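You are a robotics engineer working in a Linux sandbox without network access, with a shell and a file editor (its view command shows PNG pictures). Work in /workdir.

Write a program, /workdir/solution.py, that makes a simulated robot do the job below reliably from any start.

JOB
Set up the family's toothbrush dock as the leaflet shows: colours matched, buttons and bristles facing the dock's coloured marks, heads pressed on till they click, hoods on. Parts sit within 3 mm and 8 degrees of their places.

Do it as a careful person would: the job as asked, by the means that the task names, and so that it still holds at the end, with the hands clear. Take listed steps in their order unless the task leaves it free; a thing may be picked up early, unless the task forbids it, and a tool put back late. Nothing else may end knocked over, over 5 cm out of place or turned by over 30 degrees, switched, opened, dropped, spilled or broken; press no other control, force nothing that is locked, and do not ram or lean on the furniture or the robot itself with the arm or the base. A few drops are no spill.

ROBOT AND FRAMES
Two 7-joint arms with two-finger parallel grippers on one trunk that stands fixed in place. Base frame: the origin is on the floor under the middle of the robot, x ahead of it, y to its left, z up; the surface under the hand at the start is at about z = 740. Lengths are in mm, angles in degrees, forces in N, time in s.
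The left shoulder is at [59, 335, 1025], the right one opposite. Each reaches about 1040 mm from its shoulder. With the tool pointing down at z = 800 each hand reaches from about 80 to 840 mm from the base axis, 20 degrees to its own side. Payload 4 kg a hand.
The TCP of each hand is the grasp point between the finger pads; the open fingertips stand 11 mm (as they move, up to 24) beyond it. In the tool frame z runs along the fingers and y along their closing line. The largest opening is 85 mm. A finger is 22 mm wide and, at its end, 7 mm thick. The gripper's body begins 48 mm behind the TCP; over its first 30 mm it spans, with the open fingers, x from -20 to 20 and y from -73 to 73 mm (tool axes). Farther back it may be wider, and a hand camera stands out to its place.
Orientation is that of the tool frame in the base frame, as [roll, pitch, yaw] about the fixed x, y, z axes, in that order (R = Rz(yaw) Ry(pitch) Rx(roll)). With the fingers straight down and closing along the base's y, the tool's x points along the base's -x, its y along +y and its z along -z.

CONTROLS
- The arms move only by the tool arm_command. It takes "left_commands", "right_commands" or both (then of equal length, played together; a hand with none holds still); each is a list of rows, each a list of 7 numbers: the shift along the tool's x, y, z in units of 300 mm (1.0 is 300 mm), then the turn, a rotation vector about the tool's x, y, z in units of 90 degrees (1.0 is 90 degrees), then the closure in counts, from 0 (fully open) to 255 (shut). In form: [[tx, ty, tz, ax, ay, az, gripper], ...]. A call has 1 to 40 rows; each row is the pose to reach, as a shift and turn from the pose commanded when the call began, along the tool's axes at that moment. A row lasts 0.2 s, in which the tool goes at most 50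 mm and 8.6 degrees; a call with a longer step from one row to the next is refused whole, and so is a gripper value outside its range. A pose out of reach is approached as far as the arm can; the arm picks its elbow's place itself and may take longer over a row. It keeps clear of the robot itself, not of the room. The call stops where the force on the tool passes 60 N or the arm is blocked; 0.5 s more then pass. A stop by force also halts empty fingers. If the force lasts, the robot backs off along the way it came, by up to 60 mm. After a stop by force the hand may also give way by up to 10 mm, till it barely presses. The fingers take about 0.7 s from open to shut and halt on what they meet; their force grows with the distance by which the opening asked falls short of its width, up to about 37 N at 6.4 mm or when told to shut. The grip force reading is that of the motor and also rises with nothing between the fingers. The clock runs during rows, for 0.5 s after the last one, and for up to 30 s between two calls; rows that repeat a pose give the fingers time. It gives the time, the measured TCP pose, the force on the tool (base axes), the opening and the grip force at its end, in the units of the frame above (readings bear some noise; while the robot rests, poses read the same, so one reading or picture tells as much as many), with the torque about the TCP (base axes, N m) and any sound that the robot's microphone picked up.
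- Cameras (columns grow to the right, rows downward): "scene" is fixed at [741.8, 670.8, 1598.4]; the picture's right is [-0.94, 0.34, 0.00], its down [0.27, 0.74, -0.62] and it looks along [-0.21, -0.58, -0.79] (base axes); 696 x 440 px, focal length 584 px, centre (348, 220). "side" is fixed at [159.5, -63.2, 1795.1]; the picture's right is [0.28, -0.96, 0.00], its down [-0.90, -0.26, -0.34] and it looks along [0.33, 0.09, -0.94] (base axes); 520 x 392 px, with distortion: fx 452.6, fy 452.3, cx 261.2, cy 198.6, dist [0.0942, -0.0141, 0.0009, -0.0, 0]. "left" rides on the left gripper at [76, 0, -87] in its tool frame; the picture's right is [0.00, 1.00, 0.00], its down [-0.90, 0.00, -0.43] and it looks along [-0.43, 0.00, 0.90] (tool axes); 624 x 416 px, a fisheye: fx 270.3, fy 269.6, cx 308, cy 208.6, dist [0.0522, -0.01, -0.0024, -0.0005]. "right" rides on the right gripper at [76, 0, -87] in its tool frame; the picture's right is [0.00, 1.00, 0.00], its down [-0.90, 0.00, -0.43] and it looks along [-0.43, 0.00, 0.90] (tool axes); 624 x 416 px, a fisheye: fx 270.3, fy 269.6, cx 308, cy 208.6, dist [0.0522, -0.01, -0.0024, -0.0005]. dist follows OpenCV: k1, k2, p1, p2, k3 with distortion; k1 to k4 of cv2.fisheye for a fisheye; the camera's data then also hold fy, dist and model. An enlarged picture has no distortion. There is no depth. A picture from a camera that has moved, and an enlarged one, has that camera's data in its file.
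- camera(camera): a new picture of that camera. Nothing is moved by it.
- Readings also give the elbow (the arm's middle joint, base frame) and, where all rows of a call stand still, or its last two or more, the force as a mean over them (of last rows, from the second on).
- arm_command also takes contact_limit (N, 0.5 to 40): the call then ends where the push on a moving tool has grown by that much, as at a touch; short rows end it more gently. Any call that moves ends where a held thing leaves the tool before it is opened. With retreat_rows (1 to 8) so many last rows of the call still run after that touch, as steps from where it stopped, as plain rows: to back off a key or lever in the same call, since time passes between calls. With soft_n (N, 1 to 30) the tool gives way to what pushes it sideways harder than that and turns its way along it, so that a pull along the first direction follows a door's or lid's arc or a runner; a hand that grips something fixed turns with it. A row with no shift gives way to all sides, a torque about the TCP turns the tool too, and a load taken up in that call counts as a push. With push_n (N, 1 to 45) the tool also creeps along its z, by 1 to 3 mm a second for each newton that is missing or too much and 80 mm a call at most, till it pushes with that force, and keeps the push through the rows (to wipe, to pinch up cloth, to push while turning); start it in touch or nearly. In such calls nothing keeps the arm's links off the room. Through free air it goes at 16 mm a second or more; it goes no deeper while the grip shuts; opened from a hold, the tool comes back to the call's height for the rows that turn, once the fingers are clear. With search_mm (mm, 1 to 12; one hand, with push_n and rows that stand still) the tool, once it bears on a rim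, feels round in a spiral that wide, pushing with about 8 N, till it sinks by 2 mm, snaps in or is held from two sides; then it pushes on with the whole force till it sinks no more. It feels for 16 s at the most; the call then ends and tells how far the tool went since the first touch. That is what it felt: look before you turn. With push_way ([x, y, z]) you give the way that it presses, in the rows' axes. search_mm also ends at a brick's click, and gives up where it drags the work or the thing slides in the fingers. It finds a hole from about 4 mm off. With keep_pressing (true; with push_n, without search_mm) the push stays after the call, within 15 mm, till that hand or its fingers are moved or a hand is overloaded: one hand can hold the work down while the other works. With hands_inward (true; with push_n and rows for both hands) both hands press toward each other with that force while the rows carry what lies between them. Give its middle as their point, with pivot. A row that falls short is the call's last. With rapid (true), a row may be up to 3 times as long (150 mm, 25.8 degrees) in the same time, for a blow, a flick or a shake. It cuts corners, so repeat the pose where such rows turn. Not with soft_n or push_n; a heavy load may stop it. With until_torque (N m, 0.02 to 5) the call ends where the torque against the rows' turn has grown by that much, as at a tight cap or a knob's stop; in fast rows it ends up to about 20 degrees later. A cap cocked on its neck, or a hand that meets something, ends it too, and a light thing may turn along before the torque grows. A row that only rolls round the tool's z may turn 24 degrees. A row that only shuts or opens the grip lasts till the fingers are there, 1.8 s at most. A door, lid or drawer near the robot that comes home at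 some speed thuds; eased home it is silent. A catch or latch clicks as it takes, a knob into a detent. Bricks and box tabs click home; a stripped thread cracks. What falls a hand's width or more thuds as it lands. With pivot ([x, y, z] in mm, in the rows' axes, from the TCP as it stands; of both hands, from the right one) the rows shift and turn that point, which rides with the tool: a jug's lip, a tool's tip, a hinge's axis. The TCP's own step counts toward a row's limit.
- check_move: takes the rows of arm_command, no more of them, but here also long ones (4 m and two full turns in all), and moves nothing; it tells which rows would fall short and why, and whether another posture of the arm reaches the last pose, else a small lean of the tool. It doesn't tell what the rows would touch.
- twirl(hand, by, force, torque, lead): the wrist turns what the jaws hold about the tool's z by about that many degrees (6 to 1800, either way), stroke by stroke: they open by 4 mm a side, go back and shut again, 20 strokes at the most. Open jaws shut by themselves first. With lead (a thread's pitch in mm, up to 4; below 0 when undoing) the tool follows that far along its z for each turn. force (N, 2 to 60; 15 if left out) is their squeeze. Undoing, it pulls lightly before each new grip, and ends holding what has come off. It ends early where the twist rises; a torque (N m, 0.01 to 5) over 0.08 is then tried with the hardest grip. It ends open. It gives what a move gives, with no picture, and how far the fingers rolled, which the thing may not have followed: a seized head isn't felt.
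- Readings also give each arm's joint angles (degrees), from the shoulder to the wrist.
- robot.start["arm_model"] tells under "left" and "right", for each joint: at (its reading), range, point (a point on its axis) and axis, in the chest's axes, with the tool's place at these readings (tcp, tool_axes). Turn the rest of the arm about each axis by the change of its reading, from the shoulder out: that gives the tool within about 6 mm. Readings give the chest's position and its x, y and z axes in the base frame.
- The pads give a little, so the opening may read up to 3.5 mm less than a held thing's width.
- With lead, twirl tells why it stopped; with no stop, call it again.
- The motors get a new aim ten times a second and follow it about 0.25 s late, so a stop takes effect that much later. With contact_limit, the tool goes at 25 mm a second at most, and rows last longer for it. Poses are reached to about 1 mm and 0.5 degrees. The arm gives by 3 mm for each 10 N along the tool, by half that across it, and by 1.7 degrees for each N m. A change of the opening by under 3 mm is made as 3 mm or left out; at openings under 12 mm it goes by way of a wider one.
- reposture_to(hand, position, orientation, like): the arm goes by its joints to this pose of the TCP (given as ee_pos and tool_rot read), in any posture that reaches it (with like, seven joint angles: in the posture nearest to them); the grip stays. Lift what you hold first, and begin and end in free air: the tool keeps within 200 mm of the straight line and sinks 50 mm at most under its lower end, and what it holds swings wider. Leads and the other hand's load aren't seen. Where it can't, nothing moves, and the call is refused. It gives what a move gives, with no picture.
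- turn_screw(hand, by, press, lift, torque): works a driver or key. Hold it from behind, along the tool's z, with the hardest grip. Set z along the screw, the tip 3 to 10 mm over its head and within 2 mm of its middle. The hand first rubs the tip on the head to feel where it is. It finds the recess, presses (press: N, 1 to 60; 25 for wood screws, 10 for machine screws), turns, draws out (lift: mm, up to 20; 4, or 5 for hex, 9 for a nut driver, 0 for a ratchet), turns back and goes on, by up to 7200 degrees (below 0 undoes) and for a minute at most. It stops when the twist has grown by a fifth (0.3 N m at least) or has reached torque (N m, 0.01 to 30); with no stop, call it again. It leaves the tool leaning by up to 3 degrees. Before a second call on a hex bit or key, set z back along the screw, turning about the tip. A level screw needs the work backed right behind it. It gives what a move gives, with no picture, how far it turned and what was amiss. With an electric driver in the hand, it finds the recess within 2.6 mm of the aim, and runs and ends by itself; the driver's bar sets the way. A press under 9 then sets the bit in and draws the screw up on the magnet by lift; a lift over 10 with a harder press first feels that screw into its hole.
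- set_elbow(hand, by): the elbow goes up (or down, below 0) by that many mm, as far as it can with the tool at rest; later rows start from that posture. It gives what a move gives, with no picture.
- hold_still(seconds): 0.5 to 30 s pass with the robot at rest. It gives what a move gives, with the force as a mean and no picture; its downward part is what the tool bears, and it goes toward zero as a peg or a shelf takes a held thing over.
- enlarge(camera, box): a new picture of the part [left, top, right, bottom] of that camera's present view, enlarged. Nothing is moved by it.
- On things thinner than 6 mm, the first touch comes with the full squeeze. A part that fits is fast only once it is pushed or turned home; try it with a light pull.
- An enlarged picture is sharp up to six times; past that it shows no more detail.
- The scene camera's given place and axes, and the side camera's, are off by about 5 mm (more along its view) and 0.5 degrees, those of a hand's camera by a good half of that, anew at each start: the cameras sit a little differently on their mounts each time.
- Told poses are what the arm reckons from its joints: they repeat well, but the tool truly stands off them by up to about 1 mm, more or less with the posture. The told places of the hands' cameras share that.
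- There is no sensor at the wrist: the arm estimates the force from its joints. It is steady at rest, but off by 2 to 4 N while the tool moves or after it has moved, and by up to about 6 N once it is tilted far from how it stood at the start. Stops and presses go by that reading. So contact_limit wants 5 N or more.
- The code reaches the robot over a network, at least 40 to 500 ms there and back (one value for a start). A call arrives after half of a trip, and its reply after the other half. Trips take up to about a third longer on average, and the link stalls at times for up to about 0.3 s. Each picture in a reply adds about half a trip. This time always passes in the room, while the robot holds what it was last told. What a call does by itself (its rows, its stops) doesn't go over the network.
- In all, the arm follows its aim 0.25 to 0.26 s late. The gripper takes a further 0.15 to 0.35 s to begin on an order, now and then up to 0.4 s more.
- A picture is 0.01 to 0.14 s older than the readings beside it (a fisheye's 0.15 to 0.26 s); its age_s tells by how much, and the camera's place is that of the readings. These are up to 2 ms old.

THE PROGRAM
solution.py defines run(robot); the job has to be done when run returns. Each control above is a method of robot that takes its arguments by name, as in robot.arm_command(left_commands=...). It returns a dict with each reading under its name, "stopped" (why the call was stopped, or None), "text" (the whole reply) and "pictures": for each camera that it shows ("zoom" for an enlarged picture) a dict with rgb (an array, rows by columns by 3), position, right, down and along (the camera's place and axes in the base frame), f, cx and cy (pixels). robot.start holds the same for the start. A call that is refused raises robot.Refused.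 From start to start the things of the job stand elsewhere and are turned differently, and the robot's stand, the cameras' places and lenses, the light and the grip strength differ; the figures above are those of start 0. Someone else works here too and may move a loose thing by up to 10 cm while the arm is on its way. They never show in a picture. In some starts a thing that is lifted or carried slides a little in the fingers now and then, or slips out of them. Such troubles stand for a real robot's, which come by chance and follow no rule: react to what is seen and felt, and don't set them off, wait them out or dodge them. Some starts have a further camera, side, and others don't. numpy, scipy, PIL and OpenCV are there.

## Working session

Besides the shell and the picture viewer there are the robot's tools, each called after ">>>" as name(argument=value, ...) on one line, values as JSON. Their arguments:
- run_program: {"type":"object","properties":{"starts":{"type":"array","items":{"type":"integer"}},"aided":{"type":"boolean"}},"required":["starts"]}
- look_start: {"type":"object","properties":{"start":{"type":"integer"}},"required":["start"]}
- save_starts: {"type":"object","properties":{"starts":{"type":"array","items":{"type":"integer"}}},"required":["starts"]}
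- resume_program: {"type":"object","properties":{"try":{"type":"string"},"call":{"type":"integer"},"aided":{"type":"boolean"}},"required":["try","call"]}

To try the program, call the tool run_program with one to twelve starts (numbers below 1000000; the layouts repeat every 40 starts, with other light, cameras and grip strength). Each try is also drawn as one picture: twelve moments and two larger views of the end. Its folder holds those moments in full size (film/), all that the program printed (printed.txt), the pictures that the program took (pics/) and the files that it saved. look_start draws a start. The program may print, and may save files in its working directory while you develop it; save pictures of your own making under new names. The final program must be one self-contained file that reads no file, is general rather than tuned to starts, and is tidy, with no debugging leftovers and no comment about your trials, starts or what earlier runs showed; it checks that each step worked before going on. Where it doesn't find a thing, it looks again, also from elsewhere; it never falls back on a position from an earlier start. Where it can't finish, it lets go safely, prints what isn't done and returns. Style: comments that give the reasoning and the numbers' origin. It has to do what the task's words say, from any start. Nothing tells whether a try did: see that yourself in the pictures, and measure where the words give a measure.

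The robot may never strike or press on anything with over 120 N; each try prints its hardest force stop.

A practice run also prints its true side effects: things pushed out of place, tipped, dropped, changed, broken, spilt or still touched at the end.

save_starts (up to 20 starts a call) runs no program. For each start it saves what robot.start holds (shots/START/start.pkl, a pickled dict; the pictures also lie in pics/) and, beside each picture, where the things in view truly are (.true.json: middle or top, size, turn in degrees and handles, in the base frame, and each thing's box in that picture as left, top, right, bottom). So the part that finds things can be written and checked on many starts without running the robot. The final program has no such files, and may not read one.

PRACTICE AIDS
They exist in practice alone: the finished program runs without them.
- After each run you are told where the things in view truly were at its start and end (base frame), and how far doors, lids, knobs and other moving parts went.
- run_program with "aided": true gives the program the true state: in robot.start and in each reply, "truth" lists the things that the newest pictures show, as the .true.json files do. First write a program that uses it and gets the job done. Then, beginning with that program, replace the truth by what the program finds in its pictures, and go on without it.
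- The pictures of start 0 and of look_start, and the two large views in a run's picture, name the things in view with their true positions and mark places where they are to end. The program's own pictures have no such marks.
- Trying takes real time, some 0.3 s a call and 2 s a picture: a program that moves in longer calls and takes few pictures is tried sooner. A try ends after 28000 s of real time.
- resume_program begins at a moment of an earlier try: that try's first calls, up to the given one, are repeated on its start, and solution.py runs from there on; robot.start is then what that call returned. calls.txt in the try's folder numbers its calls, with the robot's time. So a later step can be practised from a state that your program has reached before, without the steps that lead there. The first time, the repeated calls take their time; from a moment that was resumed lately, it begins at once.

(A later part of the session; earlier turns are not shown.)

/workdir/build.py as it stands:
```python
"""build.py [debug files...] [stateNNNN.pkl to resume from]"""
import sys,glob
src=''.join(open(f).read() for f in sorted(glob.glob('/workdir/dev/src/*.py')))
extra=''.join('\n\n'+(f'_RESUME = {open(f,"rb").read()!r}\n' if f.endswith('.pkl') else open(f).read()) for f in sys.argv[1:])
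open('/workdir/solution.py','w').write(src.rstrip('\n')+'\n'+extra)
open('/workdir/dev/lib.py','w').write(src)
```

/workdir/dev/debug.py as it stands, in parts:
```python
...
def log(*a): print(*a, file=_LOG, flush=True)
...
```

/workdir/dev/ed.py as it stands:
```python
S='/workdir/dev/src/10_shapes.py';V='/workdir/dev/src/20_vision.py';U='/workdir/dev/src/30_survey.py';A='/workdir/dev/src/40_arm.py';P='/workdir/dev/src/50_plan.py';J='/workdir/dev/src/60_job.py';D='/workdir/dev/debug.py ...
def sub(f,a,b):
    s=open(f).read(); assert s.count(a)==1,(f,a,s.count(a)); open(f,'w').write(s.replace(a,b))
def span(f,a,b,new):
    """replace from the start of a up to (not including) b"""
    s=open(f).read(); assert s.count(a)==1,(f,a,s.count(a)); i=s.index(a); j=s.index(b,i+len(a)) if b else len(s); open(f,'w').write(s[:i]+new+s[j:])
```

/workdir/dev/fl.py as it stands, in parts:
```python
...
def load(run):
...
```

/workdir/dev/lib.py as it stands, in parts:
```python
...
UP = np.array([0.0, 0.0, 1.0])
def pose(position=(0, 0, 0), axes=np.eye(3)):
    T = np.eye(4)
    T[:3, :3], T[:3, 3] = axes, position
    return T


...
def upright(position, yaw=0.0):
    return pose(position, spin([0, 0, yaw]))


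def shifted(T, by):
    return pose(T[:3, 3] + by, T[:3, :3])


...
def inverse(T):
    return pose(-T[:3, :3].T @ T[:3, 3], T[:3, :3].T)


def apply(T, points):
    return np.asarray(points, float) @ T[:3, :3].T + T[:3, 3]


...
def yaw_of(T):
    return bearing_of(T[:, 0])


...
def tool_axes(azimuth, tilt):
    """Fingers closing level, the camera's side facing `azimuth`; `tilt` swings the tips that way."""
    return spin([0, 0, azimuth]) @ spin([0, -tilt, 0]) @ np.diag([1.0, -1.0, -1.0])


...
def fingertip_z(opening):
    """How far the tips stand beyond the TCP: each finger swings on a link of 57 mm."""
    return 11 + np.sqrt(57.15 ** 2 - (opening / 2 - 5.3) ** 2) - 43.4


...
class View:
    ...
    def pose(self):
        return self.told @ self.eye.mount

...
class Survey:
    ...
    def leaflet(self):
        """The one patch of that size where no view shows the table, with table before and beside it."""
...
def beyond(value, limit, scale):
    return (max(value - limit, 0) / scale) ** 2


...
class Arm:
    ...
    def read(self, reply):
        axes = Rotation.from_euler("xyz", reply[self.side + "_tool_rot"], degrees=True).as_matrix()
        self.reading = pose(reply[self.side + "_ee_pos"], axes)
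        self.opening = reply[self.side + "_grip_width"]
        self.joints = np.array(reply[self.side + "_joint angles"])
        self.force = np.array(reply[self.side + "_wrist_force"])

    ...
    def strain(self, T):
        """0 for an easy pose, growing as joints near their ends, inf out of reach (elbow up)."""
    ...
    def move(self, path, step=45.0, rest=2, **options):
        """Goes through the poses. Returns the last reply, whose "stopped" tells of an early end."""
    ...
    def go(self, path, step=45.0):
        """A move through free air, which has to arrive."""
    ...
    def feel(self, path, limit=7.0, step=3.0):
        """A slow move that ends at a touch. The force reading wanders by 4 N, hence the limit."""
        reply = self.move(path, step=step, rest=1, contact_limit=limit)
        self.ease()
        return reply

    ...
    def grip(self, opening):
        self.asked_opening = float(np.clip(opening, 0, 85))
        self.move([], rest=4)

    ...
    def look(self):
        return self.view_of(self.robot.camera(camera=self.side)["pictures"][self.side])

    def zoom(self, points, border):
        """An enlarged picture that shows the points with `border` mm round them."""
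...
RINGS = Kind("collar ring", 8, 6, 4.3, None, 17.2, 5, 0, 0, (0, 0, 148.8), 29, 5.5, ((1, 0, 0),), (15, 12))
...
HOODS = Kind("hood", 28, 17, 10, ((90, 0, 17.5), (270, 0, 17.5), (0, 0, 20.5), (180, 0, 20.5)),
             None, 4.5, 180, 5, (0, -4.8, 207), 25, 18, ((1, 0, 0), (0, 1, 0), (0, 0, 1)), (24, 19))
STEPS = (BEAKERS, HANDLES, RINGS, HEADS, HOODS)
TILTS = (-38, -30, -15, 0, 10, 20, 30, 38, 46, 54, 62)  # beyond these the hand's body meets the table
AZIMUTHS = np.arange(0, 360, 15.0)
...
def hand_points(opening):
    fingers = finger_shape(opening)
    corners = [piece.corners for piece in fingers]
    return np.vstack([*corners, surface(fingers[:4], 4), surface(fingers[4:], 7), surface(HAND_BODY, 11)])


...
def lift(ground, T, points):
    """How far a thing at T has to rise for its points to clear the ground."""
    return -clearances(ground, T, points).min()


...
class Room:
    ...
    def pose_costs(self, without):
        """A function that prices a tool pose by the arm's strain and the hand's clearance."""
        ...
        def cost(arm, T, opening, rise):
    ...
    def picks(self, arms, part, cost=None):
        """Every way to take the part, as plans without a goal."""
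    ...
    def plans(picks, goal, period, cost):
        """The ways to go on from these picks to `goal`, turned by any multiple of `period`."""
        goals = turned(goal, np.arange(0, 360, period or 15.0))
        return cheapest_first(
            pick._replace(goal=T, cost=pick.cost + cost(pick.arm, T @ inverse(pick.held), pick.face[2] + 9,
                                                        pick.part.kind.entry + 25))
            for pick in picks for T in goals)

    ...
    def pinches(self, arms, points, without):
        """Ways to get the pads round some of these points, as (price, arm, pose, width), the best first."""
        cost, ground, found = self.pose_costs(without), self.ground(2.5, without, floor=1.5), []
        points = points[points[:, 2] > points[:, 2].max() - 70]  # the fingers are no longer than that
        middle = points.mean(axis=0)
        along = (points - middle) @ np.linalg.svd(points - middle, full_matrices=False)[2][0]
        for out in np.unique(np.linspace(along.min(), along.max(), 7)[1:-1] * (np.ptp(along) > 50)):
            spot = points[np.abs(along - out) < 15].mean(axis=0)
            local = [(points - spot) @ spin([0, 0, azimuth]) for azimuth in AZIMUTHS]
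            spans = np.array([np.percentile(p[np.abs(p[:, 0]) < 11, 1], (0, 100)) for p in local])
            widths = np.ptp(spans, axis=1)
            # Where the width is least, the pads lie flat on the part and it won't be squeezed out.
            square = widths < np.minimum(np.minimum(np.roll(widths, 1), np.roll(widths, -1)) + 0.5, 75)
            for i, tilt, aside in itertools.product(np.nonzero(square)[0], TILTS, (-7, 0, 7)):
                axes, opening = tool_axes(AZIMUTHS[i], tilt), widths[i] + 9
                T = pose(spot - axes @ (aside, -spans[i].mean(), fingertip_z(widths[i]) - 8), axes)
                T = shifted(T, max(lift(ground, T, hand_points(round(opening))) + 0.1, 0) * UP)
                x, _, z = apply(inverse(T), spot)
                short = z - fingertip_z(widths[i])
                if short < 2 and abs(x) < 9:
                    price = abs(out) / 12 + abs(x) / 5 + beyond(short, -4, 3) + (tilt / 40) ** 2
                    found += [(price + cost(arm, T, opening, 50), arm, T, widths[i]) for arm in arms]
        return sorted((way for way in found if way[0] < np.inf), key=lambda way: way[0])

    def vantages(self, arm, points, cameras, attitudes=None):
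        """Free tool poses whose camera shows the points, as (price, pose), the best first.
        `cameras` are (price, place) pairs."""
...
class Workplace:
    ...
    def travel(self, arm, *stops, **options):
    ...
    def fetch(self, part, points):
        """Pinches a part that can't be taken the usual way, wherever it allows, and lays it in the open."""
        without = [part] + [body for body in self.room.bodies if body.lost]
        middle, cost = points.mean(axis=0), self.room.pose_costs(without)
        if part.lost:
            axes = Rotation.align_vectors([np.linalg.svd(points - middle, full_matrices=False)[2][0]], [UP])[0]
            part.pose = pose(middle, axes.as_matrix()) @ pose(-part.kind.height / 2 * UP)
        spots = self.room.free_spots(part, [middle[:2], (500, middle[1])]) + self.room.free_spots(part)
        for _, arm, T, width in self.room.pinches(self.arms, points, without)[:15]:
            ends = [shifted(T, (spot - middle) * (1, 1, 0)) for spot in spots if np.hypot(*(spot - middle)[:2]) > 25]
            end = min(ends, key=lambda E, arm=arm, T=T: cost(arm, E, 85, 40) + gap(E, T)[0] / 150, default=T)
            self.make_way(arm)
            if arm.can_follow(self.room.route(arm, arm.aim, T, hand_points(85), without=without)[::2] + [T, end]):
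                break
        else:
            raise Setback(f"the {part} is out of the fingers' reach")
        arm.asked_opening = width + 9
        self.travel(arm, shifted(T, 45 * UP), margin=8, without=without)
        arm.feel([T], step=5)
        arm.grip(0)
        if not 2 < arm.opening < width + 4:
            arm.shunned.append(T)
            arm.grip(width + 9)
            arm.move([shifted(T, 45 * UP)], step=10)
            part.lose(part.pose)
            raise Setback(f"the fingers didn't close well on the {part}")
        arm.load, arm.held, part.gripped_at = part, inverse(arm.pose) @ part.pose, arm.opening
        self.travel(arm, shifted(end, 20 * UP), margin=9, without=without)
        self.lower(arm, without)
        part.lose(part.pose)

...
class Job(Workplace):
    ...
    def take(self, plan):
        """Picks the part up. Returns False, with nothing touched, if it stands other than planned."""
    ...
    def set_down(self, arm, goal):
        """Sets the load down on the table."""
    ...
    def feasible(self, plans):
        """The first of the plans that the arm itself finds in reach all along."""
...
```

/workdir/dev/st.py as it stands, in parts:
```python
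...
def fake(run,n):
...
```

>>> resume_program(try="033_start30", call=564, aided=true)

```text
start 30: the program ran to its end; ended at 1493 s after 190 calls; force stops 0; side effects: none; picture: runs/036_start30/film.png
truly, at the start (base frame, mm): toothbrush dock middle [635.0, -19.0, 757.0], turned 98.0 degrees; rinsing beaker middle [675.0, -475.0, 780.0], turned 127.0 degrees; teal toothbrush handle middle [776.0, 268.0, 825.0], turned -99.0 degrees; teal collar ring middle [445.0, -133.0, 744.0], turned 120.0 degrees; bristle hood middle [643.0, -272.0, 754.0], turned 13.0 degrees; pink toothbrush handle middle [658.0, 279.0, 825.0], turned -106.0 degrees; pink collar ring middle [419.0, 40.0, 744.0], turned 43.0 degrees; bristle hood middle [399.0, -339.0, 754.0], turned 141.0 degrees; yellow toothbrush handle middle [627.0, 195.0, 825.0], turned -15.0 degrees; yellow collar ring middle [496.0, 312.0, 744.0], turned 178.0 degrees; bristle hood middle [476.0, -85.0, 754.0], turned 178.0 degrees; red toothbrush handle middle [513.0, 155.0, 825.0], turned -77.0 degrees; red collar ring middle [529.0, -217.0, 744.0], turned -141.0 degrees; bristle hood middle [553.0, -255.0, 754.0], turned -85.0 degrees; toothbrush head middle [476.0, -350.0, 793.0], turned -53.0 degrees; toothbrush head middle [506.0, -390.0, 793.0], turned -53.0 degrees
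truly, at the end (base frame, mm): toothbrush dock middle [635.0, -19.0, 757.0], turned 98.0 degrees; rinsing beaker middle [619.0, 98.0, 802.0], turned 105.0 degrees; teal toothbrush handle middle [652.0, -152.0, 833.0], turned 100.0 degrees; teal collar ring middle [653.0, -152.0, 893.0], turned -37.0 degrees; bristle hood middle [657.0, -151.0, 961.0], turned 98.0 degrees; pink toothbrush handle middle [645.0, -92.0, 833.0], turned 98.0 degrees; pink collar ring middle [645.0, -92.0, 893.0], turned 79.0 degrees; bristle hood middle [649.0, -92.0, 962.0], turned -82.0 degrees; yellow toothbrush handle middle [637.0, -34.0, 833.0], turned 97.0 degrees; yellow collar ring middle [637.0, -33.0, 893.0], turned 53.0 degrees; bristle hood middle [641.0, -33.0, 961.0], turned 98.0 degrees; red toothbrush handle middle [629.0, 26.0, 833.0], turned 97.0 degrees; red collar ring middle [629.0, 26.0, 893.0], turned -43.0 degrees; bristle hood middle [633.0, 27.0, 961.0], turned -83.0 degrees; toothbrush head middle [655.0, -152.0, 935.0], turned 97.0 degrees; toothbrush head middle [648.0, -92.0, 936.0], turned 98.0 degrees
The dock is set up.
```

```bash
cd /workdir; grep -v "^    fit\|^      #" runs/036_start30/log.txt | cut -c1-260 | head -70
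```

```text
FIND hood (580.0 -32.0 960.0 y0.0 l0.0) call 0 real 27
        truth dock [635 -19 757] y98 t0; rinsing beaker [619  98 802] y105 t0; teal handle [ 652 -152  833] y100 t0; teal ring [ 653 -152  893] y-37 t0; bristle hood [604 -22 788] y-79 t0; pink handle [645 -92 833] y98 t0; pink ring [645 -92 893] y79 t180; bri
  suspects [(0.94, [604.0, -21.0, 774.0])] lost: ['hood']
  FOUND hood lost=False (603.8 -22.7 774.0 y100.8 l0.1)
FILL hood -15.0 call 18 real 75
  TAKE hood (475.0 -86.0 740.0 y178.0 l0.0) right face [270.    0.   17.5] tilt 20 open 33.5 cost 0.1 goal (641.1 -32.8 947.0 y97.6 l0.0)
  PUT call 28
        truth bristle hood [475 -86 768] y178 t0
        truth bristle hood [608 -17 997] y97 t0
        truth bristle hood [613 -56 997] y97 t0
   seat (641.8 -33.6 946.1 y98.7 l0.0)
        truth bristle hood [642 -33 961] y98 t0
CHECK hood -15.0 call 41
   off 0.0 (0.1 -0.4 0.9 y1.0 l0.0)
FILL hood 45.0 call 44 real 156
      elbow right J[ 11  11  42 100  -8  72  33]
  TAKE hood (553.0 -255.0 740.0 y-85.0 l0.0) left face [ 0.   0.  20.5] tilt 30 open 36.5 cost 0.9 goal (633.1 26.7 947.0 y-82.4 l0.0)
  PUT call 55
        truth bristle hood [ 553 -255  768] y-85 t0
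        truth bristle hood [649  59 998] y-82 t0
        truth bristle hood [610  53 997] y-82 t0
   seat (633.5 26.7 946.2 y-82.8 l0.0)
        truth bristle hood [633  27 961] y-83 t0
CHECK hood 45.0 call 68
   off 0.4 (0.5 1.1 1.2 y-0.7 l0.0)
FILL hood -75.0 call 71 real 226
  TAKE hood (399.0 -339.0 740.0 y141.0 l0.0) right face [90.   0.  17.5] tilt 10 open 33.5 cost 1.7 goal (649.1 -92.2 947.0 y-82.4 l0.0)
  PUT call 82
        truth bristle hood [ 399 -339  768] y141 t0
        truth bristle hood [631 -74 997] y-82 t0
        truth bristle hood [ 636 -113  997] y-83 t0
   seat (649.9 -92.4 947.8 y-81.9 l0.0)
        truth bristle hood [649 -92 962] y-82 t0
CHECK hood -75.0 call 95
   off 0.2 (-0.4 -0.6 0.9 y0.8 l0.0)
FILL hood -135.0 call 98 real 298
      elbow right J[ 19  12  52 100 -10  72  35]
  TAKE hood (603.8 -22.7 774.0 y100.8 l0.1) left face [90.   0.  17.5] tilt -30 open 33.5 cost 9.0 goal (500.0 -9.0 740.0 y0.0 l0.1)
  SETDOWN (500.0 -9.0 740.0 y0.0 l0.1) call 110
        truth bristle hood [603 -22 818] y-79 t0
        truth bristle hood [499 -10 784] y180 t1
        truth bristle hood [500  -9 754] y180 t0
FILL hood -135.0 call 120 real 373
  TAKE hood (500.0 -9.0 740.0 y0.0 l0.0) right face [90.   0.  17.5] tilt 20 open 33.5 cost 0.0 goal (657.1 -151.7 947.0 y-82.4 l0.0)
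  PUT call 130
        truth bristle hood [500  -9 768] y180 t0
        truth bristle hood [ 624 -135  998] y97 t0
        truth bristle hood [ 629 -175  997] y97 t0
   seat (657.5 -152.0 946.2 y-81.6 l0.0)
        truth bristle hood [ 657 -151  961] y98 t0
CHECK hood -135.0 call 143
   off 0.3 (0.4 -0.2 1.4 y0.9 l0.0)
CHECK beaker 118.0 call 146
   off 0.2 (-0.9 0.2 0.2 y0.0 l0.0)
CHECK teal handle -135.0 call 149
   off 1.2 (0.3 1.0 1.2 y0.0 l0.0)
CHECK hood -135.0 call 155
   off 0.1 (0.4 0.0 1.9 y0.8 l0.0)
CHECK pink handle -75.0 call 158
   off 1.2 (0.9 0.5 1.2 y0.0 l0.0)
CHECK hood -75.0 call 164
   off 0.3 (0.4 -0.5 1.8 y0.6 l0.0)
CHECK yellow handle -15.0 call 167
   off 1.3 (0.1 0.8 1.3 y0.0 l0.0)
CHECK hood -15.0 call 173
   off 0.0 (0.4 0.1 1.9 y0.8 l0.0)
CHECK red handle 45.0 call 176
   off 1.0 (0.1 0.6 1.0 y0.0 l0.0)
      elbow right J[ 19  13  53 100 -11  72  37]
CHECK hood 45.0 call 184
```

```bash
cd /workdir; python3 - <<'E'
import glob,re
n=0;runs=0
for f in sorted(glob.glob('runs/*/log.txt')):
    L=open(f).read().split('\n')
    if not any(l.startswith('PARTS') for l in L): continue
    runs+=1
    dock=[l for l in L if l.startswith('PARTS')][0].split('dock')[-1]
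    for i,l in enumerate(L):
        if 'SETBACK' in l and 'slipped' in l:
            mv=[x for x in L[max(0,i-12):i] if x.startswith('      #')]
            nxt=[x for x in L[i:i+120] if 'FOUND' in x or 'nowhere' in x]
            n+=1
            print(f.split('/')[1], l[15:45].split(' slipped')[0], '|', ' '.join(mv[-1].split()[2:6]) if mv else '', '|', nxt[0].split('lost=')[-1][:50] if nxt else '', '| dock', dock[:24])
print(n,runs)
E
```

```text
013_start0 pink collar ring | measure_seat (462.4 363.8 853.1 |  | dock  (569.0 60.0 740.0 yaw 9
014_start0 teal handle | take (603.8 412.1 903.4 | False (607.0 408.0 740.2 y-2.1 l0.1) | dock  (567.7 55.8 740.0 y-90.
016_start2 teal handle | carry_to_dock (689.9 328.2 904.0 | False (687.6 322.0 740.5 y-0.2 l0.2) | dock  (632.0 -13.1 740.0 y-83
016_start3 red collar ring | carry_to_dock (494.6 -18.0 803.0 | False (454.9 -36.5 748.7 y140.6 l90.9) | dock  (643.0 -18.9 740.0 y-89
016_start3 head | carry_to_dock (554.1 52.0 1000.0 | False (677.1 -48.8 750.5 y89.7 l95.6) | dock  (643.0 -18.9 740.0 y-89
017_start4 red handle | grip (488.8 77.2 947.7 | False (492.8 74.8 739.7 y-9.4 l0.1) | dock  (605.8 119.0 740.0 y-89
017_start4 pink handle | grip (716.3 198.6 949.2 | False (728.1 227.7 740.1 y0.1 l0.1) | dock  (605.8 119.0 740.0 y-89
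017_start4 teal handle | grip (601.8 258.4 949.0 | False (524.7 190.5 740.2 y-4.0 l0.0) | dock  (605.8 119.0 740.0 y-89
017_start4 pink handle | carry_to_dock (560.1 195.1 935.1 | False (524.7 190.5 740.2 y-4.0 l0.0) | dock  (605.8 119.0 740.0 y-89
017_start4 pink handle | carry_to_dock (524.2 193.0 926.1 | False (535.6 191.9 739.8 y-0.9 l0.0) | dock  (605.8 119.0 740.0 y-89
017_start4 pink collar ring | grip (466.6 217.3 853.7 | False (462.3 220.1 740.0 y3.4 l0.0) | dock  (605.8 119.0 740.0 y-89
017_start4 red collar ring | grip (563.9 105.0 974.3 | False (570.0 107.3 773.9 y0.4 l0.0) | dock  (605.8 119.0 740.0 y-89
017_start4 yellow collar ring | grip (491.9 104.5 833.8 | False (503.2 92.5 748.0 y-118.0 l90.9) | dock  (605.8 119.0 740.0 y-89
017_start4 head | grip (501.0 -26.1 974.6 | False (485.6 -54.5 748.8 y-157.3 l94.2) | dock  (605.8 119.0 740.0 y-89
017_start4 head | grip (507.0 270.6 1026.0 | False (462.9 244.5 746.3 y-166.2 l90.6) | dock  (605.8 119.0 740.0 y-89
017_start4 hood | grip (571.9 127.2 1039.1 | False (552.5 160.4 750.7 y-101.4 l91.2) | dock  (605.8 119.0 740.0 y-89
017_start4 hood | grip (620.1 231.4 1033.1 | False (620.4 223.1 774.1 y91.9 l0.1) | dock  (605.8 119.0 740.0 y-89
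017_start4 hood | grip (655.2 272.5 1053.1 | False (705.3 236.9 748.5 y106.9 l89.6) | dock  (605.8 119.0 740.0 y-89
017_start5 yellow handle | grip (627.6 247.1 948.7 | False (573.5 233.8 753.8 y-165.3 l90.6) | dock  (669.1 135.6 740.0 y10.
023_start8 yellow handle | carry_to_dock (639.0 149.7 950.7 | False (627.7 187.4 741.1 y7.5 l0.0) | dock  (625.1 -48.1 740.0 y-91
023_start8 yellow handle | carry_to_dock (607.1 116.6 1074.6 | False (657.1 149.2 755.5 y17.3 l90.9) | dock  (625.1 -48.1 740.0 y-91
023_start8 hood | carry_to_dock (489.5 36.7 968.5 | False (347.7 35.0 749.9 y91.9 l89.8) | dock  (625.1 -48.1 740.0 y-91
024_start11 head | set_down (608.3 -78.0 875.4 | False (595.3 -111.9 747.3 y152.0 l90.7) | dock  (742.4 5.7 740.0 y95.0 
024_start11 head | set_down (585.5 68.1 836.2 | False (526.8 74.3 746.6 y110.4 l90.5) | dock  (742.4 5.7 740.0 y95.0 
024_start6 yellow collar ring | carry_to_dock (845.1 279.6 958.3 | False (623.0 317.6 750.1 y28.4 l92.2) | dock  (879.6 132.3 740.0 y-12
024_start6 head | carry_to_dock (765.6 17.7 992.0 | False (767.9 0.3 741.3 y-24.6 l0.1) | dock  (879.6 132.3 740.0 y-12
025_start17 head | carry_to_dock (500.5 -37.7 986.9 | False (521.6 -69.1 747.2 y-94.7 l90.9) | dock  (522.6 145.7 740.0 y30.
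027_start49 yellow collar ring | carry_to_dock (650.3 254.4 783.8 | False (651.2 295.5 740.7 y1.5 l0.0) | dock  (675.1 -58.6 740.0 y90.
027_start49 head | set_down (455.5 -178.7 899.7 | False (674.6 -58.7 740.0 y90.3 l0.0) | dock  (675.1 -58.6 740.0 y90.
027_start51 yellow collar ring | carry_to_dock (604.1 75.2 916.6 | False (661.2 94.8 739.8 y-0.5 l0.0) | dock  (741.2 7.2 740.0 y95.1 
029_start42 teal collar ring | carry_to_dock (507.9 121.1 943.8 | False (575.7 -9.3 740.8 y2.9 l0.0) | dock  (630.7 -13.7 740.0 y-83
029_start49 yellow collar ring | carry_to_dock (614.2 128.3 816.6 | False (667.1 131.5 741.1 y2.0 l0.0) | dock  (675.1 -58.6 740.0 y90.
031_start43 red handle | carry_to_dock (549.3 121.6 911.5 | False (552.7 160.3 740.0 y1.7 l0.1) | dock  (643.1 -18.6 740.0 y-90
031_start43 head | carry_to_dock (504.1 -56.7 1012.1 | False (479.5 -70.4 747.4 y-97.9 l90.9) | dock  (643.1 -18.6 740.0 y-90
031_start45 pink collar ring | carry_to_dock (585.3 31.5 958.0 | False (623.4 45.6 748.3 y-0.2 l89.8) | dock  (668.0 135.3 740.0 y10.
031_start45 pink collar ring | carry_to_dock (608.3 207.1 853.0 | False (628.2 204.9 748.0 y119.8 l92.1) | dock  (668.0 135.3 740.0 y10.
031_start50 teal collar ring | put (565.9 120.0 943.8 |  | dock  (675.6 203.4 740.0 y37.
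032_start41 pink collar ring | view_seat (612.1 -311.7 958.5 | False (563.2 -349.7 740.4 y-0.3 l0.0) | dock  (635.7 -258.6 740.0 y81
032_start57 head | carry_to_dock (549.0 -22.7 893.1 | False (541.4 -72.6 746.5 y-106.2 l90.7) | dock  (523.1 148.0 740.0 y30.
39 51
```

```bash
cd /workdir; grep -n "def fingertip_z" -B12 -A48 dev/src/10_shapes.py; grep -n "def tool_axes" -A8 dev/src/*.py
```

```text
98-
99-def handle_shape(colour):
100-    return [lathe(colour, (12, 0), (13.55, 2), (13.55, 100), (12.8, 124.5)),
101-            lathe("white", (12.8, 124.5), (11.8, 134.8), (8.8, 139.8)),
102-            lathe("white", (4.8, 139.8), (4.8, 147.8), (3.8, 148.8)),
103-            lathe("steel", (2, 148.8), (2, 166.7), (1, 168.8))]
104-
105-
106-def ring_shape(colour):
107-    return [lathe(colour, (8.4, 0), (8.65, 0.3), (8.65, 7.5), (8.15, 8)), disc(None, 5.2, (0, 0, 7.3))]
108-
109-
110:def fingertip_z(opening):
111-    """How far the tips stand beyond the TCP: each finger swings on a link of 57 mm."""
112-    return 11 + np.sqrt(57.15 ** 2 - (opening / 2 - 5.3) ** 2) - 43.4
113-
114-
115-def finger_shape(opening):
116-    """Both fingers with their linkages, in the tool frame."""
117-    tip, inner = fingertip_z(opening), opening / 2
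118-    pad = [(11, inner, tip), (11, inner + 7, tip), (11, inner, tip - 38), (11, inner + 7, tip - 38)]
119-    back = [(7.5, inner + 7, tip - 2), (7.5, inner + 13, tip - 14), (7.5, inner + 7, tip - 38),
120-            (7.5, inner + 14, tip - 38)]
121-    link = [(13.5, inner, tip - 38), (13.5, inner + 17, tip - 36), (20, 6, -58), (20, 52 + inner / 2, -52),
122-            (20, 6, -80), (20, 52 + inner / 2, -80)]
123-    return [Piece([(sx * x, side * y, z) for x, y, z in corners for sx in (-1, 1)], "black")
124-            for corners in (pad, back, link) for side in (-1, 1)]
125-
126-
127-# Palm, cable box, camera, camera bracket and wrist, in the tool frame.
128-HAND_BODY = [block("black", (-20, -30, -80), (20, 30, -48)), lathe("black", (39, -72), (46, -150)),
129-             block("black", (-54, -27, -112), (-28, 27, -62)), block("black", (40, -24, -128), (102, 24, -74)),
130-             block("white", (30, -50, -178), (82, 50, -112)), lathe("white", (48, -150), (50, -350))]
131-
132-
dev/src/00_head.py:102:def tool_axes(azimuth, tilt):
dev/src/00_head.py-103-    """Fingers closing level, the camera's side facing `azimuth`; `tilt` swings the tips that way."""
dev/src/00_head.py-104-    return spin([0, 0, azimuth]) @ spin([0, -tilt, 0]) @ np.diag([1.0, -1.0, -1.0])
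dev/src/00_head.py-105-
dev/src/00_head.py-106-
```

```bash
cd /workdir; python3 build.py; cd dev; cat > /tmp/t.py <<'E'
import sys; sys.path.insert(0,'/workdir/dev')
from st import *
for run in '032_start41','032_start44','032_start50','032_start52','032_start55','032_start57':
    s=fake(run,99999); print(run, s.dock.pose[:2,3].round(), round(yaw_of(s.dock.pose)))
    for kind in HOODS,RINGS:
        parts=[p for p in s.parts if STEPS.index(p.kind)<=STEPS.index(kind)]
        part=[p for p in parts if p.kind is kind][0]; keep=part.pose
        s.room.bodies=[s.dock,s.leaflet,s.rack,*[p for p in parts if p.kind is not HOODS or p is part]]
        for x in -105,15:
            row=''
            for d in -35,-28,-21,-14,-7,0,7,14,21,28,35:
                part.pose=s.dock.pose@upright((x,d,34),25)
                pk=s.room.picks(s.arms,part); pn=s.room.pinches(s.arms,apply(part.pose,part.points),[part])
                row+=f' {d}:{"P" if pk else "-"}{"n" if pn else "-"}'
            print('  ',kind.name[:4],x,row)
        part.pose=keep
E
python3 /tmp/t.py
```

```text
032_start41 [ 634. -258.] 82
   hood -105  -35:-- -28:-- -21:-- -14:-- -7:-- 0:-- 7:-- 14:-- 21:-- 28:Pn 35:Pn
   hood 15  -35:-n -28:-- -21:-- -14:-- -7:-- 0:-- 7:-- 14:-- 21:-- 28:-- 35:--
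   coll -105  -35:-- -28:-- -21:-- -14:-- -7:-- 0:-- 7:-- 14:-- 21:-- 28:-n 35:Pn
   coll 15  -35:-- -28:-- -21:-- -14:-- -7:-- 0:-- 7:-- 14:-- 21:-- 28:-n 35:Pn
032_start44 [607. 120.] -89
   hood -105  -35:Pn -28:-n -21:-- -14:-- -7:-- 0:-- 7:-- 14:-- 21:-- 28:-- 35:-n
   hood 15  -35:Pn -28:-n -21:-- -14:-- -7:-- 0:-- 7:-- 14:-- 21:-- 28:-- 35:-n
   coll -105  -35:Pn -28:-n -21:-- -14:-- -7:-- 0:-- 7:-- 14:-- 21:-- 28:-- 35:--
   coll 15  -35:Pn -28:-n -21:-- -14:-- -7:-- 0:-- 7:-- 14:-- 21:-- 28:-- 35:--
032_start50 [680. 203.] 38
   hood -105  -35:-- -28:-- -21:-- -14:-- -7:-- 0:-- 7:-- 14:-- 21:-- 28:Pn 35:Pn
   hood 15  -35:-- -28:-- -21:-- -14:-- -7:-- 0:-- 7:-- 14:-- 21:-- 28:-n 35:Pn
   coll -105  -35:Pn -28:-n -21:-- -14:-- -7:-- 0:-- 7:-- 14:-- 21:-- 28:-n 35:Pn
   coll 15  -35:-n -28:-n -21:-- -14:-- -7:-- 0:-- 7:-- 14:-- 21:-- 28:-n 35:Pn
032_start52 [634. -98.] -81
   hood -105  -35:Pn -28:-n -21:-- -14:-- -7:-- 0:-- 7:-- 14:-- 21:-- 28:-- 35:--
   hood 15  -35:Pn -28:-n -21:-- -14:-- -7:-- 0:-- 7:-- 14:-- 21:-- 28:-- 35:--
   coll -105  -35:Pn -28:-n -21:-- -14:-- -7:-- 0:-- 7:-- 14:-- 21:-- 28:-- 35:-n
   coll 15  -35:Pn -28:-n -21:-- -14:-- -7:-- 0:-- 7:-- 14:-- 21:-- 28:-- 35:--
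032_start55 [640. 135.] -94
   hood -105  -35:Pn -28:-n -21:-- -14:-- -7:-- 0:-- 7:-- 14:-- 21:-- 28:-- 35:--
   hood 15  -35:Pn -28:-n -21:-- -14:-- -7:-- 0:-- 7:-- 14:-- 21:-- 28:-- 35:--
   coll -105  -35:Pn -28:-n -21:-- -14:-- -7:-- 0:-- 7:-- 14:-- 21:-- 28:-- 35:--
   coll 15  -35:Pn -28:-n -21:-- -14:-- -7:-- 0:-- 7:-- 14:-- 21:-- 28:-- 35:--
032_start57 [523. 148.] 30
   hood -105  -35:Pn -28:-n -21:-- -14:-- -7:-- 0:-- 7:-- 14:-- 21:-- 28:-- 35:-n
   hood 15  -35:Pn -28:-- -21:-- -14:-- -7:-- 0:-- 7:-- 14:-- 21:-- 28:P- 35:Pn
   coll -105  -35:Pn -28:-n -21:-- -14:-- -7:-- 0:-- 7:-- 14:-- 21:-- 28:-n 35:Pn
   coll 15  -35:Pn -28:-n -21:-- -14:-- -7:-- 0:-- 7:-- 14:-- 21:-- 28:-n 35:Pn
```

```bash
cd /workdir/dev; cat > /tmp/t.py <<'E'
import sys; sys.path.insert(0,'/workdir/dev')
from st import *
from multiprocessing import Pool
def one(run):
    s=fake(run,99999); out=f'{run} {s.dock.pose[:2,3].round()} {round(yaw_of(s.dock.pose))} leaflet {s.leaflet.pose[:2,3].round()}\n'
    sg=np.sign(apply(inverse(s.dock.pose),(0,0,740))[1])
    for kind in HOODS,:
        parts=[p for p in s.parts if STEPS.index(p.kind)<=STEPS.index(kind)]
        part=[p for p in parts if p.kind is kind][0]; keep=part.pose
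        s.room.bodies=[s.dock,s.leaflet,s.rack,*[p for p in parts if p.kind is not HOODS or p is part]]
        for d in -130,-100,-80,-65,-53,-33,0,33,53,65,80:
            row=''
            for x in -150,-105,-75,-45,-15,15,45,80,150:
                part.pose=s.dock.pose@upright((x,d*sg,34 if abs(d)<40 else 0),25)
                pk=s.room.picks(s.arms,part); pn=pk or s.room.pinches(s.arms,apply(part.pose,part.points),[part])
                row+='P' if pk else 'n' if pn else '-'
            out+=f'   {d:5d} {row}\n'
        part.pose=keep
    return out
with Pool(6) as p:
    R=[r.split('\n') for r in p.map(one,('032_start41','032_start44','032_start50','032_start52','032_start55','032_start57'))]
for r in R: print(r[0])
for i in range(1,12): print('  '.join(r[i] for r in R))
E
time python3 /tmp/t.py; nproc
```

```text
032_start41 [ 634. -258.] 82 leaflet [ 758. -309.]
032_start44 [607. 120.] -89 leaflet [ 764. -192.]
032_start50 [680. 203.] 38 leaflet [ 824. -198.]
032_start52 [634. -98.] -81 leaflet [ 848. -405.]
032_start55 [640. 135.] -94 leaflet [ 821. -102.]
032_start57 [523. 148.] 30 leaflet [ 743. -144.]
    -130 --------n      -130 PPPPPPPPP      -130 PPPPPPPPn      -130 PPPPPPPPP      -130 PPPPPPPPP      -130 PPPPPPPPP
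    -100 PPPPPPPPP      -100 PPPPPPPPP      -100 PPPPPPPP-      -100 PPPPPPPPP      -100 PPPPPPPPP      -100 PPPPPPPPP
     -80 PPPPPPPPP       -80 PPPPPPPPP       -80 PPPPPPPPn       -80 PPnPPPPPP       -80 PPPPPPPPn       -80 PPPPPPPPP
     -65 -P-n-P-n-       -65 PPPPPPnnn       -65 PP-n-P---       -65 nP-P-P--n       -65 nP-P-P-nn       -65 PPPPPPPPP
     -53 ---------       -53 ---------       -53 ---------       -53 ---------       -53 ---------       -53 ---------
     -33 n-------n       -33 nn-n-n--P       -33 n--------       -33 --------n       -33 --------P       -33 nPnPPP--P
       0 ---------         0 ---------         0 ---------         0 ---------         0 ---------         0 ---------
      33 PPPPPP-Pn        33 nPPPPPP-P        33 PPPPPPPP-        33 nPnPPPn-n        33 nPPPPPn-n        33 -n---PPPP
      53 ---------        53 ---------        53 ---------        53 ---------        53 --------n        53 ---------
      65 PPPPP-PPP        65 PPPPPPPPP        65 PPPPPPPPP        65 PPPPPPPPP        65 PPPPPPPPP        65 nPPPPPPPP
      80 nnnnPPPPP        80 PPPPPPPPP        80 PPPPPPPPP        80 PPPPPPPPP        80 PPPPPPPPP        80 PPPPPPPPP
2
real	0m37.131s
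user	1m9.924s
sys	0m0.265s
```

```bash
cd /workdir; cat > /tmp/e.py <<'E'
import sys; sys.path.insert(0,'dev')
from ed import *
span(P,'''            # Where the width is least, the pads''','''        return sorted((way for way in found if way[0] < np.inf)''','''            # Where the width is least, the pads lie flat on the part and it won't be squeezed out.
            askew = widths > np.minimum(np.roll(widths, 1), np.roll(widths, -1)) + 0.5
            # Against the dock or between two brushes, a small part has to be nipped as it comes.
            for i, tilt, aside, (depth, spare) in itertools.product(
                    np.nonzero(widths < np.where(askew, 30, 75))[0], TILTS, (-7, 0, 7), ((8, 9), (3, 5), (0, 5))):
                axes, opening = tool_axes(AZIMUTHS[i], tilt), widths[i] + spare
                T = pose(spot - axes @ (aside, -spans[i].mean(), fingertip_z(widths[i]) - depth), axes)
                T = shifted(T, max(lift(ground, T, hand_points(round(opening))) + 0.1, 0) * UP)
                x, _, z = apply(inverse(T), spot)
                short = z - fingertip_z(widths[i])
                if short < 2 and abs(x) < 9:
                    price = (abs(out) / 12 + abs(x) / 5 + beyond(short, -4, 3) + (tilt / 40) ** 2
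                             + 6 * askew[i] + 9 - spare)
                    found += [(price + cost(arm, T, opening, 50), arm, T, opening) for arm in arms]
''')
sub(P,'as (price, arm, pose, width), the best first."""','as (price, arm, pose, opening), the best first."""')
sub(J,'for _, arm, T, width in self.room.pinches','for _, arm, T, opening in self.room.pinches')
sub(J,'''        arm.asked_opening = width + 9
''','''        arm.asked_opening = opening
''')
sub(J,'''        if not 2 < arm.opening < width + 4:
            arm.shunned.append(T)
            arm.grip(width + 9)''','''        if not 2 < arm.opening < opening - 3:
            arm.shunned.append(T)
            arm.grip(opening)''')
E
python3 /tmp/e.py; python3 build.py; cd dev; cat > /tmp/t.py <<'E'
import sys,time; sys.path.insert(0,'/workdir/dev')
from st import *
from multiprocessing import Pool
DS=(-65,-53,-33,-20,0,7,14,21,33,53)
def one(a):
    run,kind=a; kind=STEPS[kind]
    s=fake(run,99999); out=f'{run} {s.dock.pose[:2,3].round()} {round(yaw_of(s.dock.pose))} leaflet {s.leaflet.pose[:2,3].round()}\n'
    sg=np.sign(apply(inverse(s.dock.pose),(0,0,740))[1])
    parts=[p for p in s.parts if STEPS.index(p.kind)<=STEPS.index(kind)]
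    part=[p for p in parts if p.kind is kind][0]; keep=part.pose
    s.room.bodies=[s.dock,s.leaflet,s.rack,*[p for p in parts if p.kind is not HOODS or p is part]]
    for d in DS:
        row=''
        for x,yaw in (-105,0),(-49,25),(15,50),(-75,25):
            part.pose=s.dock.pose@upright((x,d*sg,34 if abs(d)<40 else 0),yaw)
            if x==-75 and abs(d)<25: row+=' '; continue
            pk=s.room.picks(s.arms,part); t=time.time(); pn=pk or s.room.pinches(s.arms,apply(part.pose,part.points),[part]); t=time.time()-t
            row+='P' if pk else 'n' if pn else '-'
        out+=f'   {d:5d} {row}\n'
    return out
with Pool(2) as p:
  for k in 4,2:
    R=[r.split('\n') for r in p.map(one,[(r,k) for r in ('032_start41','032_start44','032_start50','032_start52')])]
    for i in range(1,len(DS)+1): print('  '.join(r[i] for r in R))
    print()
E
time python3 /tmp/t.py
```

```text
     -65 nnnn       -65 PPnP       -65 Pnnn       -65 nPnn
     -53 ----       -53 nnnn       -53 nn-n       -53 ----
     -33 -nn-       -33 nnn-       -33 nnnn       -33 n---
     -20 ---        -20 ---        -20 n--        -20 --- 
       0 ---          0 ---          0 ---          0 --- 
       7 ---          7 ---          7 ---          7 --- 
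      14 ---         14 ---         14 ---         14 --- 
      21 nnn         21 nnn         21 nnn         21 nnn 
      33 nPPP        33 PPPP        33 PPnP        33 PPnn
      53 nnnn        53 nnnn        53 nnnn        53 nnnn

     -65 PPPn       -65 PPPP       -65 PPPP       -65 PPPn
     -53 ----       -53 -n-n       -53 nn-n       -53 ----
     -33 -n--       -33 nnn-       -33 PnnP       -33 n---
     -20 ---        -20 ---        -20 ---        -20 --- 
       0 ---          0 ---          0 ---          0 --- 
       7 ---          7 ---          7 ---          7 --- 
      14 ---         14 ---         14 ---         14 --- 
      21 -nn         21 nnn         21 nnn         21 nnn 
      33 PPPP        33 PPPP        33 PPPP        33 PPPP
      53 nnnn        53 nnnn        53 nnnn        53 nnnn

real	1m50.834s
user	3m26.973s
sys	0m0.239s
```

```bash
cd /workdir; python3 - <<'E'
import pickle,numpy as np,sys
sys.path.insert(0,'dev')
from lib import upright
d=pickle.load(open('dev/state30.pkl','rb'))
k,c,T,m=d['parts'][-1]; m['lost']=False; d['parts'][-1]=(k,c,upright((643,-272,740),13),m)
pickle.dump(d,open('dev/state30b.pkl','wb'))
E
cat > dev/hook30.py <<'E'
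def _tip(job, x, d, z, tilt=62):
    """shut tool whose tips' lowest edge is at dock-local (x, d towards the robot, z over the dock's top)"""
    sg = np.sign(apply(inverse(job.dock.pose), (0, 0, 740))[1])
    axes = tool_axes(yaw_of(job.dock.pose) - 90 * sg, tilt)
    return pose(apply(job.dock.pose, (x, sg * d, 34 + z)) - axes @ (-11, 0, fingertip_z(0)), axes)
def _plant(job, part, x, d, yaw):
    sg = np.sign(apply(inverse(job.dock.pose), (0, 0, 740))[1])
    goal = job.dock.pose @ upright((x, 33 * sg, 34), yaw)
    for _ in range(3):
        plan = job.feasible(job.room.plans(job.room.picks(job.arms, part), goal, 90, job.room.pose_costs([part])))
        if job.take(plan): break
    job.set_down(plan.arm, plan.goal); part.pose = plan.goal
    arm = min(job.arms, key=lambda a: a.strain(_tip(job, x, 10, 2))); log('strains', [a.strain(_tip(job, x, 10, 2)) for a in job.arms])
    arm.asked_opening = 0
    job.travel(arm, _tip(job, x, 65, 30), margin=6)
    arm.go([_tip(job, x, 65, 2)], step=8)
    arm.feel([_tip(job, x, d + 10 + (5 if part.kind is HOODS else 3), 2)])
    arm.go([_tip(job, x, 65, 2)], step=8); arm.go([_tip(job, x, 65, 40)], step=8)
    arm.look(); job.robot.camera(camera='scene')
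    return arm
def _HOOK(job):
    part = job.parts[-3]
    arm = _plant(job, part, 15, 0, 0)
    arm.feel([_tip(job, 15, 30, 36), _tip(job, 15, -8, 36)])
    arm.look(); arm.zoom(apply(job.dock.pose, (15, 0, 50)), 40)
    arm.feel([_tip(job, 15, -8, 20)])
    arm.move([shifted(arm.aim, -1.2 * UP)])
    back = (_tip(job, 15, 35, 0) - _tip(job, 15, 0, 0))[:3, 3]
    for i in range(3):
        arm.move([shifted(arm.aim, back / 3)], step=4); job.robot.camera(camera='scene')
    arm.go([shifted(arm.aim, back), shifted(arm.aim, back + 40 * UP)], step=8); arm.look()
E
python3 build.py dev/debug.py dev/state30b.pkl dev/hook30.py; sed -n 544,549p runs/033_start30/calls.txt
```

```text
544 1044.1 s check_move
545 1048.2 s arm_command
546 1048.5 s enlarge
547 1049.3 s check_move
548 1049.6 s check_move
549 1057.7 s arm_command
```

>>> resume_program(try="033_start30", call=546, aided=true)

```text
start 30: the program ran to its end; ended at 1129 s after 42 calls; force stops 0; side effects: none; picture: runs/037_start30/film.png
truly, at the start (base frame, mm): toothbrush dock middle [635.0, -19.0, 757.0], turned 98.0 degrees; rinsing beaker middle [675.0, -475.0, 780.0], turned 127.0 degrees; teal toothbrush handle middle [776.0, 268.0, 825.0], turned -99.0 degrees; teal collar ring middle [445.0, -133.0, 744.0], turned 120.0 degrees; bristle hood middle [643.0, -272.0, 754.0], turned 13.0 degrees; pink toothbrush handle middle [658.0, 279.0, 825.0], turned -106.0 degrees; pink collar ring middle [419.0, 40.0, 744.0], turned 43.0 degrees; bristle hood middle [399.0, -339.0, 754.0], turned 141.0 degrees; yellow toothbrush handle middle [627.0, 195.0, 825.0], turned -15.0 degrees; yellow collar ring middle [496.0, 312.0, 744.0], turned 178.0 degrees; bristle hood middle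 [476.0, -85.0, 754.0], turned 178.0 degrees; red toothbrush handle middle [513.0, 155.0, 825.0], turned -77.0 degrees; red collar ring middle [529.0, -217.0, 744.0], turned -141.0 degrees; bristle hood middle [553.0, -255.0, 754.0], turned -85.0 degrees; toothbrush head middle [476.0, -350.0, 793.0], turned -53.0 degrees; toothbrush head middle [506.0, -390.0, 793.0], turned -53.0 degrees
truly, at the end (base frame, mm): toothbrush dock middle [635.0, -19.0, 757.0], turned 98.0 degrees; rinsing beaker middle [619.0, 98.0, 802.0], turned 105.0 degrees; teal toothbrush handle middle [652.0, -152.0, 833.0], turned 100.0 degrees; teal collar ring middle [653.0, -152.0, 893.0], turned -37.0 degrees; bristle hood middle [643.0, -272.0, 754.0], turned 13.0 degrees; pink toothbrush handle middle [645.0, -92.0, 833.0], turned 98.0 degrees; pink collar ring middle [645.0, -92.0, 893.0], turned 79.0 degrees; bristle hood middle [399.0, -339.0, 754.0], turned 141.0 degrees; yellow toothbrush handle middle [637.0, -34.0, 833.0], turned 97.0 degrees; yellow collar ring middle [637.0, -33.0, 893.0], turned 53.0 degrees; bristle hood middle [495.0, 44.0, 749.0], turned 157.0 degrees; red toothbrush handle middle [629.0, 26.0, 833.0], turned 97.0 degrees; red collar ring middle [629.0, 26.0, 893.0], turned -43.0 degrees; bristle hood middle [553.0, -255.0, 754.0], turned -85.0 degrees; toothbrush head middle [655.0, -152.0, 935.0], turned 97.0 degrees; toothbrush head middle [648.0, -92.0, 936.0], turned 98.0 degrees
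```

```bash
cd /workdir; grep -v "^    fit" runs/037_start30/log.txt | cut -c1-200 | tail -60; ls runs/037_start30/pics | grep png
```

```text
        truth dock [635 -19 757] y98 t0; rinsing beaker [619  98 802] y105 t0; teal handle [ 652 -152  833] y100 t0; teal ring [ 653 -152  893] y-37 t0; bristle hood [ 643 -272  754] y13 t0; pink hand
      #1 r park (397.9 -479.3 1029.8 az-0 t-0) e[-2.1  0.7 -0.2] w85.2 F[0.5 0.  1.2] J[  0  10  28 100  -5  72  30]
      elbow right J[  0  10  28 100  -5  72  30]
  TAKE hood (475.0 -86.0 740.0 y178.0 l0.0) left face [90.   0.  17.5] tilt 46 open 33.5 cost 4.3 goal (599.7 -8.1 774.0 y-82.4 l0.0)
      #5 l take (475.5 -75.8 816.8 az-92 t46) e[ 0.1  0.5 -0.2] w33.5 F[ 2.5 -1.7  0.9] J[ -7  61 -50 103  -6  13  80]
      #7 l reach_for (475.5 -77.0 796.9 az-92 t46) e[ 0.1 -0.6 -0.6] w33.5 F[-0.1 -2.7  1.1] J[ -6  64 -50 102  -5  11  81]
      #8 l reach_for (475.9 -76.8 772.3 az-92 t46) e[ 0.5 -0.4 -0.1] w33.5 F[ 2.6 -2.5  1.7] J[ -6  67 -49 102  -4  10  82]
      #10 l grip (476.0 -76.9 772.8 az-92 t46) e w17.6 F[ 2.7 -2.5  1.8] J[ -6  67 -49 102  -4  10  82]
      #11 l take (475.8 -76.9 787.0 az-92 t46) e[ 0.1 -0.2  0.3] w17.6 F[ 0.4 -2.7 -2.2] J[ -6  65 -50 102  -4  11  82]
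  SETDOWN (599.7 -8.1 774.0 y-82.4 l0.0) call 11
        truth bristle hood [475 -86 768] y178 t0
      #14 l set_down (590.2 -9.0 837.3 az8 t46) e[-0.3  0.3  1.1] w17.6 F[ 0.8 -2.6 -1.8] J[ 24  57 -44  98 -78 -68  52]
        truth bristle hood [600  -7 818] y-82 t0
      #16 l set_down (589.7 -9.6 816.0 az8 t47) e[-0.9  0.1  0.1] w17.6 F[ 0.4 -0.7 -1.4] J[ 25  59 -42  99 -75 -69  48]
      #17 l set_down (591.0 -9.7 806.6 az8 t48) e[ 0.4 -0.   2.7] w17.6 F[-1.1 -1.9  4.3] J[ 26  60 -42  99 -74 -69  46]
      #18 l set_down (591.0 -9.7 806.6 az8 t47) e[0. 0. 0.] w17.6 F[ 0.2 -2.7 -0.4] J[ 25  60 -42  99 -74 -68  46]
        truth bristle hood [601  -8 788] y-82 t0
      #19 l grip (591.0 -9.7 806.7 az8 t47) e w27.9 F[ 0.1 -2.7 -0.8] J[ 25  60 -42  99 -74 -68  46]
      #20 l let_go (590.5 -10.1 831.6 az8 t48) e[-0.5 -0.4 -0. ] w27.9 F[ 1.3 -2.3 -1.4] J[ 24  58 -43  99 -76 -69  49]
strains [inf, np.float64(5.458948156582624)]
      #21 l _plant (551.4 -14.5 824.9 az8 t62) e[-0.2  0.  -0.4] w0.0 F[ 1.7 -2.2  0.3] J[ 36  62 -36 106 -67 -84  29]
      #22 l _plant (551.9 -14.3 797.3 az8 t62) e[0.3 0.2 0. ] w0.0 F[ 2.6 -2.1 -1.2] J[ 37  66 -35 106 -65 -84  26]
        truth bristle hood [638  -4 788] y-83 t0
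      #23 l _plant (601.5 -7.8 797.1 az8 t62) e[ 0.3  0.1 -0.2] w0.0 F[ 1.6 -1.8 -0.8] J[ 33  66 -33 102 -61 -79  31]
      #24 l _plant (551.9 -14.6 797.2 az8 t62) e[ 0.3 -0.1 -0.1] w0.0 F[ 1.4 -2.8 -2.8] J[ 37  66 -35 106 -64 -84  26]
      #25 l _plant (551.7 -14.7 835.0 az7 t62) e[ 0.1 -0.2 -0.3] w0.0 F[ 0.5 -3.1 -0.9] J[ 36  61 -37 107 -68 -84  30]
      #28 l _HOOK (624.5 -5.1 831.5 az8 t62) e[ 0.5 -0.3  0.3] w0.0 F[-1.1 -4.1 -0.9] J[ 30  62 -34 100 -63 -76  37]
      #31 l _HOOK (624.4 -5.8 822.7 az8 t62) e[ 0.5 -1.   7.4] w0.0 F[ 0.1 -2.5 -0.3] J[ 30  63 -34 100 -62 -76  36] STOP the force on the tool changed by as much
      #32 l _HOOK (623.8 -4.7 822.8 az7 t62) e[-0.6  1.1  1.3] w0.0 F[ 1.  -2.2  1.3] J[ 31  63 -34 100 -62 -77  35]
        truth bristle hood [627  -6 788] y-83 t0
      #33 l _HOOK (612.8 -6.3 822.2 az8 t62) e[0.2 0.7 0.2] w0.0 F[ 3.6 -4.   1.4] J[ 32  63 -34 101 -63 -78  34]
        truth bristle hood [615  -7 788] y-83 t0
      #35 l _HOOK (600.5 -7.8 822.7 az8 t62) e[-0.6  0.5  0.7] w0.0 F[ 4.1 -3.5  2. ] J[ 32  63 -34 102 -64 -79  33]
        truth bristle hood [605  -8 788] y-83 t0
      #37 l _HOOK (589.5 -9.2 822.4 az8 t62) e[0.2 0.5 0.1] w0.0 F[ 1.8 -3.7  1.5] J[ 34  62 -34 103 -64 -80  32]
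        truth bristle hood [495  44 749] y157 t90
      #39 l _HOOK (554.2 -14.1 861.2 az8 t62) e[-0.5  0.1 -1.1] w0.0 F[ 2.2 -3.7 -3. ] J[ 35  58 -38 107 -69 -83  33]
END calls 40 real 1131
601_zoom.png
602_left.png
603_right.png
609_zoom.png
613_zoom.png
619_zoom.png
630_left.png
631_scene.png
633_left.png
634_zoom.png
638_scene.png
640_scene.png
642_scene.png
644_left.png
```

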